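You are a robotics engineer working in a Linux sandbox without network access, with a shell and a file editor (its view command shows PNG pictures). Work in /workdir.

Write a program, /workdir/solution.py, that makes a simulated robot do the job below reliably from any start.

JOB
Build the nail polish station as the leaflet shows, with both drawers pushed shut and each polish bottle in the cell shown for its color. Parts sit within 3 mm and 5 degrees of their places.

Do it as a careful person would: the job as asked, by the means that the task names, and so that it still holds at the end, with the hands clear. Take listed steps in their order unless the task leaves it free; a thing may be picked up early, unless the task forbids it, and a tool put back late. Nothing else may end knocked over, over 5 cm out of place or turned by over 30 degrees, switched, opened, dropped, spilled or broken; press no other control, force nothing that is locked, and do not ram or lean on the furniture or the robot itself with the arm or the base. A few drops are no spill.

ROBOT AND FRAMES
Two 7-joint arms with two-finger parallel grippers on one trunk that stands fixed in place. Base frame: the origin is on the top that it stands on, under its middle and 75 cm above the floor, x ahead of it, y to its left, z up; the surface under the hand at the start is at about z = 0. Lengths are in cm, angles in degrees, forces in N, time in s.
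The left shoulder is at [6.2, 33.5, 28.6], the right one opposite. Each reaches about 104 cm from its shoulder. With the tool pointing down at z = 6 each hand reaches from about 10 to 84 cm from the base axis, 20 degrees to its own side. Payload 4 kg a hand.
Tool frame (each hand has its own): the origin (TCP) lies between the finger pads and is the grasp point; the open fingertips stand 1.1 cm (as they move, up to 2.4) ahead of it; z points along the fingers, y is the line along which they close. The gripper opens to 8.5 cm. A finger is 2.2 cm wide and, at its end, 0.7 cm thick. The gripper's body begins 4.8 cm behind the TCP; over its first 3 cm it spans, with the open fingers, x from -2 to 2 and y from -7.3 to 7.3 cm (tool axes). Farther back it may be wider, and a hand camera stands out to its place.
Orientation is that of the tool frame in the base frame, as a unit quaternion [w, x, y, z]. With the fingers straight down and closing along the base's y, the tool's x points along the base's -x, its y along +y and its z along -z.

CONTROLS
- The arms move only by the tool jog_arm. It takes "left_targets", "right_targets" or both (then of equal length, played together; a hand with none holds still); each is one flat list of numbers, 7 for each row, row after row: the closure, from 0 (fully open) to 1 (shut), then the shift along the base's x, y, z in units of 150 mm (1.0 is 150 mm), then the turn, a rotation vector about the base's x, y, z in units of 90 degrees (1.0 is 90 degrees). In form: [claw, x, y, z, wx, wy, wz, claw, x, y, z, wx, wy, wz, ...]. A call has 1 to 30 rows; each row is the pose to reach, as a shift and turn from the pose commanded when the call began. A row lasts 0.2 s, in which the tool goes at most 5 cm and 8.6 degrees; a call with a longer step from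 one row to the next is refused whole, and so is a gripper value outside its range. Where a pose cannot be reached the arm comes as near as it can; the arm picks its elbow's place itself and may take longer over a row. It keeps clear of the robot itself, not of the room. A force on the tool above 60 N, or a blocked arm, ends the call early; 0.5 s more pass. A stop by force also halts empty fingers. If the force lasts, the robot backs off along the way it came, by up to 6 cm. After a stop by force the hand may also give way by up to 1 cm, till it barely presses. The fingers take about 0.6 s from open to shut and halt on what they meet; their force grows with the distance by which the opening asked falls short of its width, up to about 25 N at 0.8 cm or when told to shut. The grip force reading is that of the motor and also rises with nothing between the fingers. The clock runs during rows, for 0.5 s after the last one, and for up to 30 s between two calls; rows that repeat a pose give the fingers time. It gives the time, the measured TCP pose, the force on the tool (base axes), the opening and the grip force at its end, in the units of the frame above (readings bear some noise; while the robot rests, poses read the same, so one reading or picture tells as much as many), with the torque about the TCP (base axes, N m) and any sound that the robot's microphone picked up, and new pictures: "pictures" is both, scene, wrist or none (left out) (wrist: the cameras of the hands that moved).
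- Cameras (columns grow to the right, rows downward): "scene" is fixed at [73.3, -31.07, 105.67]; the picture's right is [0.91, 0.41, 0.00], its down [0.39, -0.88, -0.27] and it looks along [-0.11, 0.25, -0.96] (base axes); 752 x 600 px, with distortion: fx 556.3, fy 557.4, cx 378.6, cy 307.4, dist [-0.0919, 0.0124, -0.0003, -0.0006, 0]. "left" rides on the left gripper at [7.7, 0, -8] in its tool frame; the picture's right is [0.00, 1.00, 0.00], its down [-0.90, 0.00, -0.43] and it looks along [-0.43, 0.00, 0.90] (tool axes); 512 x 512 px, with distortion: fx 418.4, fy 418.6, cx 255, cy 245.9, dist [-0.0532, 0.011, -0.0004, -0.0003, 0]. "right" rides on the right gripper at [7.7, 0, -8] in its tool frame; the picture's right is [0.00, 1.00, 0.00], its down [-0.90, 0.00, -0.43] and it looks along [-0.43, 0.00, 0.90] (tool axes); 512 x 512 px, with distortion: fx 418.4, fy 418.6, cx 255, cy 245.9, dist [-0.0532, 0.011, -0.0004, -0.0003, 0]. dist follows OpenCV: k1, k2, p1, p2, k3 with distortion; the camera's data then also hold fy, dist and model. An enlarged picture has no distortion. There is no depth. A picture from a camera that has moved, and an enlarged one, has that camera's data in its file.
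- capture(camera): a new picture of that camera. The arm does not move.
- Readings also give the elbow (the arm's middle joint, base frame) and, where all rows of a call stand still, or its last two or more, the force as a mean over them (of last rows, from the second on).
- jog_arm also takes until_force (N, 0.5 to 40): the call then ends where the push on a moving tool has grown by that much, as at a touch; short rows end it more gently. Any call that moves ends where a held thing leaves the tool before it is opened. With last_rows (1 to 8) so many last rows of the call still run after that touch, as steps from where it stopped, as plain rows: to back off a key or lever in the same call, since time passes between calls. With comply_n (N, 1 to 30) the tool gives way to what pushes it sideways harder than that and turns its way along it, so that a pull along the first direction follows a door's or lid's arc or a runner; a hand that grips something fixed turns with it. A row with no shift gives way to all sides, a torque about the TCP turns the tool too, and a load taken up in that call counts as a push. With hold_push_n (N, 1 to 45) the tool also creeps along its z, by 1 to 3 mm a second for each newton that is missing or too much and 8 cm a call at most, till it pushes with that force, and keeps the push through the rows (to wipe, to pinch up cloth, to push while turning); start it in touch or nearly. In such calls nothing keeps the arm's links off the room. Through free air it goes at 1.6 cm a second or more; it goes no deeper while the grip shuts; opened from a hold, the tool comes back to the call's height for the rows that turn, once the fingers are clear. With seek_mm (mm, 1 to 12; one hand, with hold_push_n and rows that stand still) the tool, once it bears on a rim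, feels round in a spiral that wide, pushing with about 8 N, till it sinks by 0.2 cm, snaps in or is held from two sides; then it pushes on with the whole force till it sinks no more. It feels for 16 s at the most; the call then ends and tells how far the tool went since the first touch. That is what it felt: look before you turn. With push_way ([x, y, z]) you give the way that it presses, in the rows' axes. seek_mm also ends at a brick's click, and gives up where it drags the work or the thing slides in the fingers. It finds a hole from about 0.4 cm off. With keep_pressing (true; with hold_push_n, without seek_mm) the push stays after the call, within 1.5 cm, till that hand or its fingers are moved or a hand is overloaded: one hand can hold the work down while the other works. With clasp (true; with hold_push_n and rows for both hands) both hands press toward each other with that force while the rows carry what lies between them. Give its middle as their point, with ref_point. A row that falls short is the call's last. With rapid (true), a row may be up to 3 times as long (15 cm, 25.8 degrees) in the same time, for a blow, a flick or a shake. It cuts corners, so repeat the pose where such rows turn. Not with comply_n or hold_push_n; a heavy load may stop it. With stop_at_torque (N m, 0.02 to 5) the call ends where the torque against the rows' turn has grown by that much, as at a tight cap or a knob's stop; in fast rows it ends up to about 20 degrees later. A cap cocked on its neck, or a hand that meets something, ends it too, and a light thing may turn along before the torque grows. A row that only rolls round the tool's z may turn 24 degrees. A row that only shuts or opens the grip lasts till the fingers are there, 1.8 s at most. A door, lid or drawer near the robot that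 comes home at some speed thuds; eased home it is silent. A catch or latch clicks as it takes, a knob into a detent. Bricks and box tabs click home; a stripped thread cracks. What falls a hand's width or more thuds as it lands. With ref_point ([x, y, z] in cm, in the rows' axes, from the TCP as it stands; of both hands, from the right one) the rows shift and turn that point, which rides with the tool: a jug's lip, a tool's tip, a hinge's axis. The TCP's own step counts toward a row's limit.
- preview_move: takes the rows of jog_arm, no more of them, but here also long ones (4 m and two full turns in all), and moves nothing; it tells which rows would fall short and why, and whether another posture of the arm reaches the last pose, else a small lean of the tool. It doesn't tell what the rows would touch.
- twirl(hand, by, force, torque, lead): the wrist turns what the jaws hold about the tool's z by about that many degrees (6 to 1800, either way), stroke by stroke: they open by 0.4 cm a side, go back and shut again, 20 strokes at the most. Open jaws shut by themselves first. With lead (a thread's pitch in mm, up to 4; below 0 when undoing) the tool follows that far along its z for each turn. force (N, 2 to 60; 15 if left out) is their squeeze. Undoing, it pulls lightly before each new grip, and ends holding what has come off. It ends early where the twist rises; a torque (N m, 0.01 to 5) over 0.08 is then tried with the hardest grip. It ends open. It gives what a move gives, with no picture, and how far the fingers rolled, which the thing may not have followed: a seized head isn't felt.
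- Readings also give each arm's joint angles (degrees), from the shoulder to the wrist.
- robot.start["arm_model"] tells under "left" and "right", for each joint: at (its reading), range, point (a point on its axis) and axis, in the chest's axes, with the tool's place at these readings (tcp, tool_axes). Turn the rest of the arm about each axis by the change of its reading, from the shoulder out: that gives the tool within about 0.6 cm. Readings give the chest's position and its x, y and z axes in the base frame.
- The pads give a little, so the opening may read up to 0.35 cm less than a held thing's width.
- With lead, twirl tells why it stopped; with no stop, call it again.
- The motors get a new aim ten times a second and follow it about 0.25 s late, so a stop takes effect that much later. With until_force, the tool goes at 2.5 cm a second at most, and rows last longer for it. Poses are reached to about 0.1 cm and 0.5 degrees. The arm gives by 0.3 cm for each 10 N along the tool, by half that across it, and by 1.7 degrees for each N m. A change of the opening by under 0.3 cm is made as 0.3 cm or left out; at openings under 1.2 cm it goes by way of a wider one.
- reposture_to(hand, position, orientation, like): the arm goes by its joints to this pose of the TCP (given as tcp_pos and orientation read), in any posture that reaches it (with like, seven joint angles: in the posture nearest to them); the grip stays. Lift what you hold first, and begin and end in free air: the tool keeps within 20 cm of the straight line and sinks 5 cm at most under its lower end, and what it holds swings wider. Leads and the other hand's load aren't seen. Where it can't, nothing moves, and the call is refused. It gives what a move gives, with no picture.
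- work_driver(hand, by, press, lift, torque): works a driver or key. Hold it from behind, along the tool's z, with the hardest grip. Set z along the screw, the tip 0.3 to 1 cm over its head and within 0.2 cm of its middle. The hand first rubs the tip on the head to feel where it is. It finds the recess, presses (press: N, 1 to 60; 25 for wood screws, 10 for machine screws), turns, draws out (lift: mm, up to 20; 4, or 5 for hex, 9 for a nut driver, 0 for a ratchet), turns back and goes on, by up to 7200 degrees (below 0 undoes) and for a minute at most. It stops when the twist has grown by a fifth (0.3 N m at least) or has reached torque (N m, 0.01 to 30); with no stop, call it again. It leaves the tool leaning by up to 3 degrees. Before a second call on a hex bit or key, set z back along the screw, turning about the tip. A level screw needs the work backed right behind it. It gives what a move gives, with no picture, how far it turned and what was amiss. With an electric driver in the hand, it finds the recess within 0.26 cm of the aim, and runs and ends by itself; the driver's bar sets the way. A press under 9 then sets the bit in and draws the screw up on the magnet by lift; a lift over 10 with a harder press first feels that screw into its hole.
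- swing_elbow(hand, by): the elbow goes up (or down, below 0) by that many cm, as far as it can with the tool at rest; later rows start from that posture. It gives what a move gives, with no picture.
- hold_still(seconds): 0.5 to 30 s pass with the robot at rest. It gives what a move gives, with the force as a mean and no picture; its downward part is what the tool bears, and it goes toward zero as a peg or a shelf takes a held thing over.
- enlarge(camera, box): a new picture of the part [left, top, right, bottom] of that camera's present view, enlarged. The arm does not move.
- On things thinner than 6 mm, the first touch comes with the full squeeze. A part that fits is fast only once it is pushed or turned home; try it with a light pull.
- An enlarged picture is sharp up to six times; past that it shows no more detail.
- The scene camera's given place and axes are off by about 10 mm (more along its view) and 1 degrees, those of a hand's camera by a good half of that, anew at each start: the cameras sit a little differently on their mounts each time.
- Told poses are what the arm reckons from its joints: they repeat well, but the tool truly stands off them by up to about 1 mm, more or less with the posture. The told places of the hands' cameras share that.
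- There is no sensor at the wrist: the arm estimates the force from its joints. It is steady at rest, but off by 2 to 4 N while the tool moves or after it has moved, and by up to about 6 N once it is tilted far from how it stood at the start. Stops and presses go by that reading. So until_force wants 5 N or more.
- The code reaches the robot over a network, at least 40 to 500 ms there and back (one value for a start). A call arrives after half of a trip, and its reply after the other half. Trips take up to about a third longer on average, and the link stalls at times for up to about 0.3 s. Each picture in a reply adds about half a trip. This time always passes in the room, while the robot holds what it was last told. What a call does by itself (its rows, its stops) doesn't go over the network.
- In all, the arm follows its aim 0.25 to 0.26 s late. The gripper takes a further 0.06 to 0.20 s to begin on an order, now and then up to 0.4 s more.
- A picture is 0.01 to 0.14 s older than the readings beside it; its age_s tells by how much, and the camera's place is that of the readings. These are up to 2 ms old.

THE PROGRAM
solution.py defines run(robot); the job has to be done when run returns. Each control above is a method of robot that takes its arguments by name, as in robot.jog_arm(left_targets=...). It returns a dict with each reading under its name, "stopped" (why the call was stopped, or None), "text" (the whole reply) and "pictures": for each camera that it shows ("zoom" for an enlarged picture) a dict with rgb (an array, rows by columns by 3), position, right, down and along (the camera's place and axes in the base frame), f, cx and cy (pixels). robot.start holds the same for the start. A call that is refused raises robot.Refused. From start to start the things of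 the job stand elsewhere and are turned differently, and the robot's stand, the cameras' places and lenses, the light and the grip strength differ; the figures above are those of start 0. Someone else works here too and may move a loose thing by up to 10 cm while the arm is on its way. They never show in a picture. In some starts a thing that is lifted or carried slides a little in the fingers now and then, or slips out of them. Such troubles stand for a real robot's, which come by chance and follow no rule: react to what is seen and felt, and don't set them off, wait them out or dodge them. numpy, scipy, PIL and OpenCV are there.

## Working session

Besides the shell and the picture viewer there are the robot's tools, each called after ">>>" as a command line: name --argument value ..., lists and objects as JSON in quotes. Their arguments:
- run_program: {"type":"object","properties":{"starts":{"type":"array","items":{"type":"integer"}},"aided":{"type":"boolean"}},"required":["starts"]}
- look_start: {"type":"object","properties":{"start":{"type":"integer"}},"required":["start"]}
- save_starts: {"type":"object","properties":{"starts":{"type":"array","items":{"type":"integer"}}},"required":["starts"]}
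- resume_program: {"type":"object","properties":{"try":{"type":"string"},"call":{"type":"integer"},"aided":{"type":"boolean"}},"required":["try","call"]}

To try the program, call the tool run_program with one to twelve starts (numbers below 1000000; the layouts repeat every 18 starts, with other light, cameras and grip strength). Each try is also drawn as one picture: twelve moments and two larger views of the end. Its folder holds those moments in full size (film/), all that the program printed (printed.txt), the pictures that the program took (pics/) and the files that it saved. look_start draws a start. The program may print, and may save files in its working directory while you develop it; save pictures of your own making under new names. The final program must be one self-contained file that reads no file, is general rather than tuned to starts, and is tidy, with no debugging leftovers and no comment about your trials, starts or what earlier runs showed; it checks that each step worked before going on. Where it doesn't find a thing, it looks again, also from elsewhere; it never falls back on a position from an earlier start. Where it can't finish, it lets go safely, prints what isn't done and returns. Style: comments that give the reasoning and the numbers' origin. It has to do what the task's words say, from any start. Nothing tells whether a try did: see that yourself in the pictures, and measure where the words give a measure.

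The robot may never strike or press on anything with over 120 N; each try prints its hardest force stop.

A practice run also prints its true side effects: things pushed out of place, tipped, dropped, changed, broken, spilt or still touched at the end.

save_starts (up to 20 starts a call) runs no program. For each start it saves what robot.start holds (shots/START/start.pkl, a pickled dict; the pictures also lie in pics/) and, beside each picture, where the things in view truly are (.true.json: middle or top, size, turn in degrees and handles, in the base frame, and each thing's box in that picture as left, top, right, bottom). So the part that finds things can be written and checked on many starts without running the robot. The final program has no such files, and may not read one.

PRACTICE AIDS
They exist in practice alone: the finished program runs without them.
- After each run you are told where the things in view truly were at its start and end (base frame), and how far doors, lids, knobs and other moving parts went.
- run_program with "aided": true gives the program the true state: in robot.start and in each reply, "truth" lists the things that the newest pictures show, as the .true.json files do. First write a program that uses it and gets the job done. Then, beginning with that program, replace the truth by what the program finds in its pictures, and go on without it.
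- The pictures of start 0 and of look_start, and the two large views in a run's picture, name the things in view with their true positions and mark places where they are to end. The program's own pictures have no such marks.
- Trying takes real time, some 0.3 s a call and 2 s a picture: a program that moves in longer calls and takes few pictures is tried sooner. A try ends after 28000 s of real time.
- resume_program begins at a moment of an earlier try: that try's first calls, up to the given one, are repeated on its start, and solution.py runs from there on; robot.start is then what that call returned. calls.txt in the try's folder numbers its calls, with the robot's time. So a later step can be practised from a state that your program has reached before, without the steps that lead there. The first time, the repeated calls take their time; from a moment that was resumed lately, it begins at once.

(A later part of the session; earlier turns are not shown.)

```bash
cd /workdir && cat src/j_handle.py
```

```text
# --------------------------------------------------------------------------
# Taking a thing, seeing how it sits in the fingers, and putting it down.
# --------------------------------------------------------------------------

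TOUCH = 8.0             # N: twice the error of the force reading, and half of what slides a part in the grip
PADS = shift(0, 0, 1.4)     # the middle of the pads' contact, in the tool frame
SEATED = 0.2            # cm: half of the shallowest seat, the tray's, and over twice the cameras' error
# Near and wide searches, with their spacing: for a thing nudged on the table, and one that slid between the pads.
NUDGES = [(moves(x=(far, far / 7), y=(far, far / 7), rz=(3 * far, 0.9 * far)), far / 6) for far in (0.8, 2.0)]
SLIDES = [(moves(x=(far, far / 10), z=(far, far / 10), ry=(10 * far, 1.2 * far)), far / 8) for far in (0.7, 2.0)]
# If a part doesn't go in where the cameras say, they may be off by this much.
GUESSES = [shift(x, y) for x, y in ((0, 0), (0, 0), (0, 0), (0.1, 0), (-0.1, 0), (0, 0.1), (0, -0.1))]


def placed(anchor, poses):
    """Poses given in an anchor's frame; without an anchor they are in the robot's already."""
    return anchor.pose @ poses if anchor else poses


def belongs(part, anchor, seat):
    """Where a part belongs. The tray hides the base, so its height is taken from the table: good to 1.4 mm."""
    return levelled(anchor.pose @ seat, seat[2, 3]) if part.shape is TRAY else anchor.pose @ seat


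def off_by(part, goal):
    """How far the farthest corner of the part is from where it belongs: sideways, and up or down."""
    spots = [(0, 0, 0), (0, 0, 4)] if part.shape is BOTTLE else box_points(part.shape.boxes, 100)
    miss = apply(part.pose, spots) - apply(goal, spots)
    # The tray is so large and its seat so shallow that the error in its tilt would outweigh it.
    high = part.pose[2, 3] - goal[2, 3] if part.shape is TRAY else max(miss[:, 2], key=abs)
    return np.linalg.norm(miss[:, :2], axis=1).max(), high


def set_down_ways(poses):
    return np.array([[raised(pose, 5), raised(pose, 1.5), pose] for pose in poses]).reshape(-1, 3, 4, 4)


class Handler(Planner):
    """Moves things with one hand while the other one's camera watches."""

    def grasp(self, thing, anchor, ways, planner):
        """Take hold of the thing as the planner says, so that it can go one of the ways (in the anchor's frame)."""
        for _ in range(6):
            plan = planner(thing, placed(anchor, ways))
            if plan is None:
                raise NoGrip(thing, placed(anchor, ways))
            hand, grip = plan.hand, plan.grip
            if hand.held is thing:
                return plan
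            TRACE('plan', thing, [], hand.name, to_vector(grip.tool), plan.cost)  # DEV
            # An elbow may stray from its planned place, hence twice the usual room.
            if self.body(self.other(hand)).from_body(plan.pick) < 2 * ARMS_APART:
                self.park(self.other(hand))
            self.failed.append((hand, plan.start @ grip.tool))      # till the step is done
            hand.set_gap(grip.opening)
            self.travel(hand, backed(plan.start @ grip.tool, HOVER))
            if self.approach(plan, thing):
                break
            if apart(thing.pose, plan.start)[0] > 0.5:      # the pick itself was not at fault
                self.failed.pop()
        else:
            raise Trouble(f'the {thing.name} is never where it was last seen')
        if not self.close_on(hand, thing, grip):
            thing.lose()
            raise Trouble(f'the fingers missed the {thing.name}')
        return plan

    def close_on(self, hand, thing, grip):
        """Shut the fingers. If they don't halt at the thing's width, open them again and draw back."""
        hand.set_gap(0)
        TRACE('grip', thing, [], hand.gap, grip.width)  # DEV
        if abs(hand.gap - grip.width) > min(0.3, grip.width / 2):       # a right grip reads within 0.15
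            self.let_go(hand, grip.opening)
            return False
        thing.sit_in(None)
        hand.held, hand.grip, hand.slip, hand.in_hand = thing, grip, np.eye(4), inverse(grip.tool)
        return True

    def lift(self, thing, anchor, ways, planner):
        """Pick the thing up, unless a hand has it already. Returns the plan."""
        held = self.hand_with(thing)
        plan = self.grasp(thing, anchor, ways, planner)
        if not held:
            top = raised(plan.hand.tool, HOVER)
            self.move(plan.hand, self.drawn_in(plan.hand, top) if thing.shape is BOTTLE else top, 1.5)
            FUMBLE(self, plan.hand)  # DEV
        return plan

    def drawn_in(self, hand, top):
        """The top of a lift, moved in from the table's edge as far as there is room: glass breaks on the floor."""
        tops = [top] + [shift(far * np.cos(angle), far * np.sin(angle)) @ top
                        for far in (6, 10, 14) for angle in np.radians(range(0, 360, 20))]
        for pose in sorted(tops, key=lambda pose: apart(pose, top)[0] / 5 - min(self.within_table(pose[:3, 3]), 14)):
            poses = between(hand.tool, pose, 1.5)[1:]
            joints, spare = hand.chain.solve(poses, hand.joints)
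            body = self.body(hand, joints, poses)
            if pose is top or (spare.min() > SPARE and body.from_things(self.standing()) > 0.6
                               and self.body(hand, joints[-1], pose).from_things(self.standing()) > 3
                               and body.from_body(self.body(self.other(hand))) > ARMS_APART):
                TRACE('drawn', hand.held, [], self.within_table(top[:3, 3]), self.within_table(pose[:3, 3]))  # DEV
                return pose

    def hand_over(self, thing, ways):
        """Take a thing as it lies, and pass it to the other hand in a grip that suits one of the ways."""
        plan = self.lift(thing, None, ways, self.plan_handover)
        giver, taker, (place, twin, grip) = plan.hand, self.other(plan.hand), plan.way
        TRACE('meeting', thing, [], to_vector(place), to_vector(grip.tool))  # DEV
        self.travel(giver, place)
        taker.set_gap(grip.opening)
        self.travel(taker, backed(place @ giver.in_hand @ twin @ grip.tool, STAND_OFF))
        for back in (HOVER, HOVER / 3):
            self.measure(giver, None)
            # The arms disagree by up to 3 mm, so the taker goes by its own camera.
            thing.believe(thing.pose, (0.3, 0.3, 0.3, 0.7, 0.7, 0.7))
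            track([self.picture(taker)], thing, [], self.things)
            target = thing.pose @ twin @ grip.tool
            if room_between(giver.grip, grip, inverse(giver.tool) @ target) < 0.4:
                self.move(taker, backed(taker.tool, STAND_OFF - back))
                raise Trouble(f'the {thing.name} has turned in the fingers')
            self.move(taker, backed(target, back), 1.5)
        taker.line(target, 0.5, until_force=TOUCH)
        TRACE('meet', thing, [self.picture(taker)], step_between(taker.tool, target), taker.reading('wrist_force'))  # DEV
        taken = self.close_on(taker, thing, grip)
        if taken:
            giver.held = None
            giver.set_gap(giver.grip.opening)
        free = giver if taken else taker
        free.line(backed(place if taken else target, STAND_OFF), 1.5)
        self.park(free)
        if not taken:
            raise Trouble(f'the {taker.name} hand missed the {thing.name}')

    def approach(self, plan, thing):
        """Bring the open fingers round the thing, looking on the way. False if the plan no longer holds."""
        hand, grip = plan.hand, plan.grip
        if not self.table_unchanged():
            return False
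        for back in (0,) if thing.holder else (HOVER / 3, 0):
            if not self.refit(hand, thing):
                self.move(hand, backed(plan.start @ grip.tool, HOVER))
                self.locate(thing)
                return False
            thing.seat = thing.seat @ min(twins(thing.shape, np.eye(4)),
                                          key=lambda spin: apart(thing.pose @ spin, plan.start)[1])
            distance, angle = apart(thing.pose, plan.start)
            TRACE('approach', thing, [], distance, angle)  # DEV
            if distance > 0.8 or angle > 6:
                self.move(hand, backed(plan.start @ grip.tool, HOVER))
                return False
            target = thing.pose @ grip.tool
            if back or thing.holder:
                self.move(hand, backed(target, HOVER / 3), 1.5)
        if stopped := hand.line(target, 0.5, until_force=TOUCH):
            TRACE('bump', thing, [], stopped)  # DEV
            if apart(hand.tool, target)[0] > 0.5:
                self.move(hand, backed(hand.tool, HOVER))
                raise Trouble(f'the fingers met something on the way to the {thing.name}')
        if self.lies_open(thing) and grip not in GRIPS[thing.shape]:
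            # A pinch has 4 mm to hold on to. So feel for the ground, and leave what the tips advance as they shut.
            stopped = hand.line(backed(target, -0.8), 0.1, until_force=TOUCH)
            TRACE('ground', thing, [], to_vector(inverse(target) @ hand.tool), stopped and stopped[:20])  # DEV
            hand.line(backed(hand.tool, fingertip(grip.width) - fingertip(grip.opening)))
        return True

    def colour_share(self, view, bottle):
        """How much of what should show of a bottle has its colour; nan if too little should show to tell."""
        axis = apply(bottle.pose, [(0, 0, z) for z in np.arange(1, 6.6, 0.25)])
        pixels = view.project(axis)
        screens = [(other.pose, other.shape.boxes) for other in self.standing(bottle)] + view.blockers
        seen = view.inside(pixels, 1) & ~np.any([hidden(axis, view.pose[:3, 3], *screen, 0.5) for screen in screens], axis=0)
        column, row = np.round(pixels[seen]).astype(int).T
        return coloured(view, bottle.name.split()[0])[row, column].mean() if seen.mean() > 0.35 else np.nan

    def table_unchanged(self):
        """Someone else may move things. Check the loose ones, and find again those that are gone."""
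        view = self.picture()
        for thing in self.loose() + [self.base]:
            if thing.shape is BOTTLE:
                gone = self.colour_share(view, thing) < 0.3
            else:
                share, count = support(view, thing, self.things, 0.4)
                gone = count > 120 and share < 0.5
            if gone:
                TRACE('gone', thing, [view])  # DEV
                self.locate(thing)
                return False
        return True

    def refit(self, hand, thing):
        """Fit a thing in the hand's picture. Returns whether it is there."""
        view = self.picture(hand)
        if thing.shape is BOTTLE and thing.pose[2, 3] > TRAY_TOP:       # up in the tray, where nothing rolls away
            thing.believe(thing.pose, (0.3, 0.3, 0.3, 3, 3, 0.1))
            return track([view], thing, NUDGES, self.things) > 0.6
        if thing.shape is BOTTLE:
            TRACE('refit', thing, [view], self.colour_share(view, thing))  # DEV
            # Beside the station, the tray may hide it from a camera that has come so low.
            return self.find_bottle(view, thing, within=7) or np.isnan(self.colour_share(view, thing))
        return self.settle([view], thing.holder or thing, 1.2) and support(view, thing, self.things, 0.15)[0] > 0.4

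    def watch(self, plan, thing, way, unlike=None):
        """Put the other hand's camera where it will see the thing go along the way, if asked unlike a view."""
        outline = thing.shape.points[::12] if len(thing.shape.points) else box_points(thing.shape.boxes, 2)
        points = np.r_[apply(way[-2], outline), apply(raised(way[-2], 3), outline)]

        def merit(eye):
            sight = unit((points.mean(axis=0) - eye)[:2])
            if unlike:
                return -0.8 * abs(sight @ unit(unlike.pose[:2, 2]))
            if thing.shape in (TRAY, DRAWER):       # what these go into shows from the front only
                return 0.6 * sight @ way[-1][:2, 1]
            # The working hand's own camera looks along its pads, so the view across them adds most.
            return (0.8 if thing.shape in PLATES else 0.2) * abs(sight @ plan.place.tools[-1][:2, 1])

        watcher, busy = self.other(plan.hand), [self.body(plan.hand), plan.place]
        if not self.go_and_see(watcher, self.viewpoints(watcher, points, (32, 45, 58), (26, 34), busy, merit, [thing])):
            self.park(watcher)

    def move(self, hand, target, pace=3.0):
        if stopped := hand.line(target, pace):
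            raise Trouble(f'the {hand.name} arm was stopped: {stopped}')

    def carry(self, hand, pose, pace=1.5):
        """Move the held thing straight to a pose."""
        self.move(hand, pose @ inverse(hand.in_hand), pace)

    def side_view(self, hand, things):
        """A close picture of things by the hand: from the other hand, or failing that the scene camera."""
        watcher, points = self.other(hand), np.concatenate([thing.corners for thing in things])
        x, y, depth = apply(inverse(watcher.tool @ CAMERA), points.mean(axis=0))
        return self.close_up(watcher if depth < 45 and max(abs(x), abs(y)) < 0.5 * depth else None, points)

    def both_views(self, hand, things):
        return [self.picture(hand), self.side_view(hand, things)]

    def third_view(self, plan, anchor, way):
        """A picture from yet another side. One camera alone judges distance only to 2 mm or so."""
        part = plan.hand.held
        self.watch(plan, part, anchor.pose @ way, unlike=self.side_view(plan.hand, [part, anchor]))
        view = self.side_view(plan.hand, [part, anchor])
        self.watch(plan, part, anchor.pose @ way)
        return view

    def fit_anchor(self, views, anchor):
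        """Fit an anchor that may have been nudged. It also ties the other cameras to the first."""
        self.base.pose = levelled(self.base.pose, 0)
        anchor.believe(anchor.pose, (0.3, 0.3, 0.15, 0.3, 0.3, 1))
        share = track(views, anchor, NUDGES, self.things)
        if share > 0.96:
            return
        # The arms may disagree by a divider's thickness, which traps one of the views at the wrong edges.
        kept = [(item, item.pose, item.prior) for item in [anchor] + [view.mount for view in views[1:]]]
        reconcile(views, anchor, NUDGES[:1], self.things)
        again = track(views, anchor, [], self.things)
        TRACE('reconcile', anchor, [], share, again, to_vector(inverse(kept[0][1]) @ anchor.pose))  # DEV
        if again < share + 0.02:
            for item, pose, prior in kept:
                item.pose, item.prior = pose, prior

    def confirm(self, views, thing, least):
        """Raise Trouble unless that share of the thing's edges is where it should be, and nearly so in each view."""
        shares, counts = np.array([support(view, thing, self.things, 0.08) for view in views]).T
        TRACE('confirm', thing, [], shares, counts)  # DEV
        if (shares - least) @ counts < 0 or np.any(shares[counts >= 30] < least - 0.15):
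            raise Trouble(f'the {thing.name} is not where it should show in the pictures')

    def measure(self, hand, anchor, more_views=()):
        """See where the held thing and the anchor truly are."""
        part, anchors = hand.held, [anchor] if anchor else []
        part.pose = hand.tool @ hand.in_hand
        views = [*self.both_views(hand, [part, *anchors]), *more_views]
        if anchor:
            self.fit_anchor(views, anchor)
        # Between flat pads a thing can only slide and swivel; the rest is the cameras' error.
        wobble = 1.5 if part.shape not in PLATES else 0.4 if hand.grip.width < 1 else 5.0
        pads = Thing('pads', Shape([]), hand.tool @ PADS @ hand.slip, (0.3, 0.06, 0.3, wobble, 3, wobble))
        part.sit_in(pads, inverse(hand.grip.tool @ PADS))
        track(views, pads, SLIDES, self.things, anchors)
        part.sit_in(None)
        slip = to_vector(inverse(hand.tool @ PADS) @ pads.pose)
        TRACE('measure', part, views, slip, to_vector(inverse(views[1].mount.prior) @ views[1].mount.pose), things=[part, *anchors])  # DEV
        self.confirm(views, part, 0.55)
        hand.slip = from_vector(slip * (1, 0, 1, 0, 1, 0))
        hand.in_hand = inverse(hand.tool) @ part.pose
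        if anchor:
            self.confirm(views, anchor, 0.55)

    def let_go(self, hand, opening):
        hand.set_gap(opening)
        if hand.held:
            hand.held.pose, hand.held = hand.tool @ hand.in_hand, None
        self.move(hand, backed(hand.tool, RETREAT), 1.0)

    def lower(self, hand, goal, extra=0.25, weave=0.0):
        """Lower the held thing onto the goal till it touches, if asked circling a little to ease a jam."""
        tool = goal @ inverse(hand.in_hand)
        above = max(hand.tool[2, 3] - tool[2, 3] - 0.15, 0)
        heights = np.linspace(above, -extra, 24 if weave else min(int(above / 0.3) + 3, 29))
        stopped = hand.glide([shift(weave * np.cos(0.8 * k), weave * np.sin(0.8 * k), height) @ tool
                              for k, height in enumerate(heights)] + [raised(tool, -extra)], until_force=TOUCH + 20 * weave)
        TRACE('lower', hand.held, [], weave, hand.tool[2, 3] - tool[2, 3], hand.reading('wrist_force'), stopped and stopped[:60])  # DEV

    def feed(self, hand, mouth, end):
        """Lead a held plate 4 mm into its slot or grooves: the corner at one end first, then the other.

        The fits leave 0.5 mm a side, no more than arm and cameras are off. With the plate aslant, each
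        corner has only its sideways place to find, and weaving by 1.5 mm on the way down finds that.
        """
        length, weave = hand.held.shape.size[0], 0.15 * np.sin(np.arange(1, 25) * np.pi / 4)
        corner = shift(end * length / 2)

        def tool(along, aside, height, rise, swing):
            """The leading corner shifted; the other one raised, and swung aside, about it."""
            return (mouth @ shift(end * along, aside, height) @ corner @ turn('z', np.degrees(swing / length))
                    @ turn('y', end * np.degrees(rise / length)) @ inverse(hand.in_hand @ corner))

        # The first corner comes in short of its end, and is then pushed up to it to make room for the second.
        first = [tool(-0.13, aside, height, 0.8, 0) for aside, height in zip(weave, np.linspace(0.15, -0.4, 24))]
        second = [tool(0.07, 0, -0.4, rise, swing) for swing, rise in zip(weave, np.linspace(0.6, 0, 24))]
        self.move(hand, tool(-0.13, 0, 0.3, 0.8, 0), 0.8)
        for poses in (first, [tool(0.07, 0, -0.4, 0.7, 0)] * 3 + second):
            stopped = hand.glide(poses, until_force=1.5 * TOUCH)
            TRACE('feed', hand.held, [], end, to_vector(inverse(mouth) @ hand.tool @ hand.in_hand), hand.reading('wrist_force'), stopped and stopped[:20])  # DEV
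            if stopped:
                break

    def bring(self, part, anchor, ways):
        """Fetch a part to the beginning of one of the ways. Returns the plan and that way."""
        plan = self.lift(part, anchor, ways, self.plan)
        hand, way = plan.hand, ways[plan.way]
        self.travel(hand, placed(anchor, way[0]) @ inverse(hand.in_hand))
        self.watch(plan, part, placed(anchor, way))
        self.measure(hand, anchor)
        self.carry(hand, placed(anchor, way[0]))
        checkpoint(self, 'over ' + part.name)  # DEV
        return plan, way

    def insert(self, part, anchor, seat, depth, clear):
        """Put a part into its seat in the anchor, depth below the rim. It comes in clear cm over the seat."""
        ways = np.array([[raised(twin, clear), raised(twin, depth), twin] for twin in twins(part.shape, seat)])
        plan, way = self.bring(part, anchor, ways)
        hand, seat = plan.hand, way[-1]
        near_end = 1 if hand.grip.tool[0, 3] > 0 else -1
        for attempt, guess in enumerate(GUESSES):
            self.carry(hand, raised(anchor.pose @ seat, depth + 0.8), 0.8)
            # The tray hides the base from the camera of the hand that holds it.
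            self.measure(hand, anchor, [self.third_view(plan, anchor, way)] if part.shape is TRAY or attempt > 1 else [])
            goal = belongs(part, anchor, seat) @ guess
            if part.shape in PLATES:
                self.feed(hand, raised(goal, depth), near_end * (-1) ** attempt)
            else:
                self.carry(hand, raised(goal, depth + 0.4))
                self.lower(hand, goal)
            if self.sink(hand, anchor, seat, depth):
                self.let_go(hand, hand.grip.opening)
                return self.verify(hand, part, anchor, seat)
            self.move(hand, raised(hand.tool, max((anchor.pose @ seat - part.pose)[2, 3] + depth + 0.8, 0.5)), 0.5)
        raise Trouble(f'the {part.name} does not go in')

    def sink(self, hand, anchor, seat, depth):
        """If the held part has got past the rim, lower it the rest of the way. Returns whether it is down."""
        for weave in (0, 0.1, 0.2, None):
            self.measure(hand, anchor)
            goal = belongs(hand.held, anchor, seat)
            aside, high = off_by(hand.held, goal)
            TRACE('home', hand.held, [], aside, high, to_vector(inverse(anchor.pose @ seat) @ hand.held.pose))  # DEV
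            if weave is None or not SEATED < high < depth - 0.12:
                return -0.3 < high <= SEATED and aside < 0.5
            self.lower(hand, goal, weave=weave)

    def verify(self, hand, part, anchor, seat):
        """See whether the part that was let go sits in its seat, and count it to the anchor if so."""
        part.sit_in(None, anchor.pose @ seat)
        views = self.both_views(hand, [part, anchor])
        self.fit_anchor(views, anchor)
        part.believe(anchor.pose @ seat, (0.2, 0.2, 0.3, 2, 2, 1))
        track(views, part, SLIDES, self.things, [anchor])
        aside, high = off_by(part, belongs(part, anchor, seat))
        TRACE('verify', part, views, aside, high, to_vector(inverse(anchor.pose @ seat) @ part.pose), things=[part, anchor])  # DEV
        self.confirm(views, anchor, 0.65)
        self.confirm(views, part, 0.72)
        # With one edge up on a panel, the tray leans by 2 degrees.
        if aside > 0.45 or abs(high) > 0.27 or part.shape is TRAY and (high > SEATED or lean_of(part.pose) > 1.1):
            raise Trouble(f'the {part.name} does not sit in its place')
        part.sit_in(anchor, seat)

    def set_down(self, thing, poses):
        """Put a thing on the table or the mat, at one of the poses."""
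        plan, (_, above, pose) = self.bring(thing, None, set_down_ways(poses))
        hand = plan.hand
        self.carry(hand, above)
        self.measure(hand, None)
        self.lower(hand, pose, 0.5)
        self.let_go(hand, hand.grip.opening)
        if not self.refit(hand, thing):
            self.locate(thing)

    def lay_down(self, hand):
        """However a thing sits in the fingers: lower it onto a free spot till it touches, and let go."""
        thing, attitude = hand.held, make_pose((0, 0, 0), hand.tool[:3, :3])
        for spot, spin in itertools.product(self.free_spots(thing), (0, 45, -45, 90, -90, 180)):
            above = spot @ shift(0, 0, thing.radius + 8) @ turn('z', spin) @ attitude
            if self.route(hand, above) and hand.chain.solve(spot @ shift(0, 0, 3) @ turn('z', spin) @ attitude)[1] > 0:
                self.travel(hand, above)
                hand.nudge((0, 0, -thing.radius - 8), 0.8, until_force=TOUCH)
                self.let_go(hand, hand.grip.opening)
                return thing.lose()
        raise Trouble(f'there is no place to lay the {thing.name}')
```

```bash
cd /workdir && cat ed.py; cat > final.sh <<'EOF'
#!/bin/sh
# final.sh: the tidy build, without development lines
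cd /workdir; cat src/[a-z]_*.py | grep -v '# DEV$' > solution.py
python3 -c "import ast;ast.parse(open('solution.py').read())"
EOF
chmod +x final.sh; grep -n "doubt" src/*.py devtail.py | cut -c1-140; for f in src/*.py; do awk -v f=$f 'length>120 && !/# DEV$/ {print f":"NR": "$0}' $f; done
```

```text
def sub(f,a,b):
    f='/workdir/src/'+f if '/' not in f else f
    s=open(f).read(); assert s.count(a)==1,(f,a[:60],s.count(a)); open(f,'w').write(s.replace(a,b))
def between_marks(f,a,b,new):
    f='/workdir/src/'+f if '/' not in f else f
    s=open(f).read(); assert s.count(a)==1,(f,a,s.count(a)); i=s.index(a); j=s.index(b,i) if b else len(s); open(f,'w').write(s[:i]+new+s[j:])
src/c_vision.py:237:        item.doubt = np.sqrt(np.diag(covariance)[i:i + 6])
src/c_vision.py:270:             total[first:first + 1000] += np.sum(contrast / (contrast + 12) * (1 - 1.3 * wrong_way) * view.inside(pixels), axis=1)
src/g_find.py:128:             scores += np.abs(sight) @ (size.prod() / size) * cv2.remap(each, pixels, None, cv2.INTER_LINEAR).mean(axis=1)
src/h_survey.py:217:             found = self.find_bottle(view, thing) and self.find_bottle(self.close_up(hand, box_about(thing.middle, 6)), thing)
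src/h_survey.py:325:         return shift(*view.on_plane(view.project(flask), height + self.floor_at(x, y, BOTTLE_RADIUS / 2)) - flask) @ pose
src/i_plan.py:45:              + [Grip(shift(0, 0, 5.7) @ turn('y', tilt) @ DOWN @ shift(0, 0, 0.5), 1.45, 3.5) for tilt in (-75, 75, -90, 90)]
src/i_plan.py:75: STATION = Shape([[around(0, 20), around(0, 13.7), (0, 10)], [around(0, 14.5), (-3.5, 2.5), (0, 14)]])    # with its bottles
src/i_plan.py:167:             options += [(grip.cost + runs[2].min(), hand, grip, runs) for grip, *runs in zip(grips, tools, joints, costs)]
src/i_plan.py:226:                 pairs += [(hold[0] + grip.cost + cost, hold, grip, place) for hold in holds if place and hold[1] is not taker]
src/i_plan.py:231:                 if rooms[i] > 1.0 and (tool := self.meeting_place(giver, in_hand @ spins[i] @ grip.tool, others)) is not None:
src/i_plan.py:240:         places = shift(47, 0, 27) @ turn('z', 90 + 90 * giver.side) @ moves(x=(8, 8), rx=(15, 15), ry=(20, 20), rz=(60, 30))
src/i_plan.py:259:         room = np.min([box_distance(spots, other.pose, other.shape.boxes) for other in self.standing(thing, self.mat)], axis=0) - reach
src/j_handle.py:170:         seen = view.inside(pixels, 1) & ~np.any([hidden(axis, view.pose[:3, 3], *screen, 0.5) for screen in screens], axis=0)
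src/j_handle.py:300:                               for k, height in enumerate(heights)] + [raised(tool, -extra)], until_force=TOUCH + 20 * weave)
src/j_handle.py:347:             self.measure(hand, anchor, [self.third_view(plan, anchor, way)] if part.shape is TRAY or attempt > 1 else [])
src/k_mend.py:47:         rooms = [(min(box_distance(swept, other.pose, other.shape.boxes).min(), *(body.from_things([other]) for body in bodies)), other)
src/k_mend.py:56:             rests = [shift(0, 0, thing.shape.size[1] / 2 + 0.3) @ turn('x', roll) @ shift(*-thing.shape.middle) for roll in (90, -90)]
src/k_mend.py:75:         frame = shift(*plate.middle[:2]) @ turn('z', np.degrees(np.arctan2(face[1], face[0])))      # x points to the foot
src/k_mend.py:81:         stages = [shift(x - 0.7, 0, z + 7), shift(x - 0.7, 0, z - 0.6), shift(x + 0.1, 0, z - 0.25), shift(x + 1.1, 0, z + 0.5),
src/k_mend.py:83:         ploughs = [(backed(shift(0, y) @ turn('y', -lean) @ shift(FULL_GAP / 2) @ turn('z', flip) @ DOWN, fingertip(FULL_GAP)),
src/k_mend.py:98:             stopped = hand.line(shift(*(plate.pose - seen)[:3] @ np.r_[plate.shape.middle, 1]) @ pose, 0.5, until_force=TOUCH)
src/l_build.py:60:             yield put(f'the {side} divider', divider, tray, shift(x, GROOVE_Y, WELL_FLOOR) @ turn('z', 90), in_well, 6.5)
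src/l_build.py:100:                                                      lambda eye: unit(self.base.middle - eye) @ self.base.pose[:3, 1], parts)):
src/l_build.py:159:             cost = effort + sum(3 if thing.shape is BOTTLE else np.inf for thing in stay if meets(pose, LANES, thing, 0.2))
```

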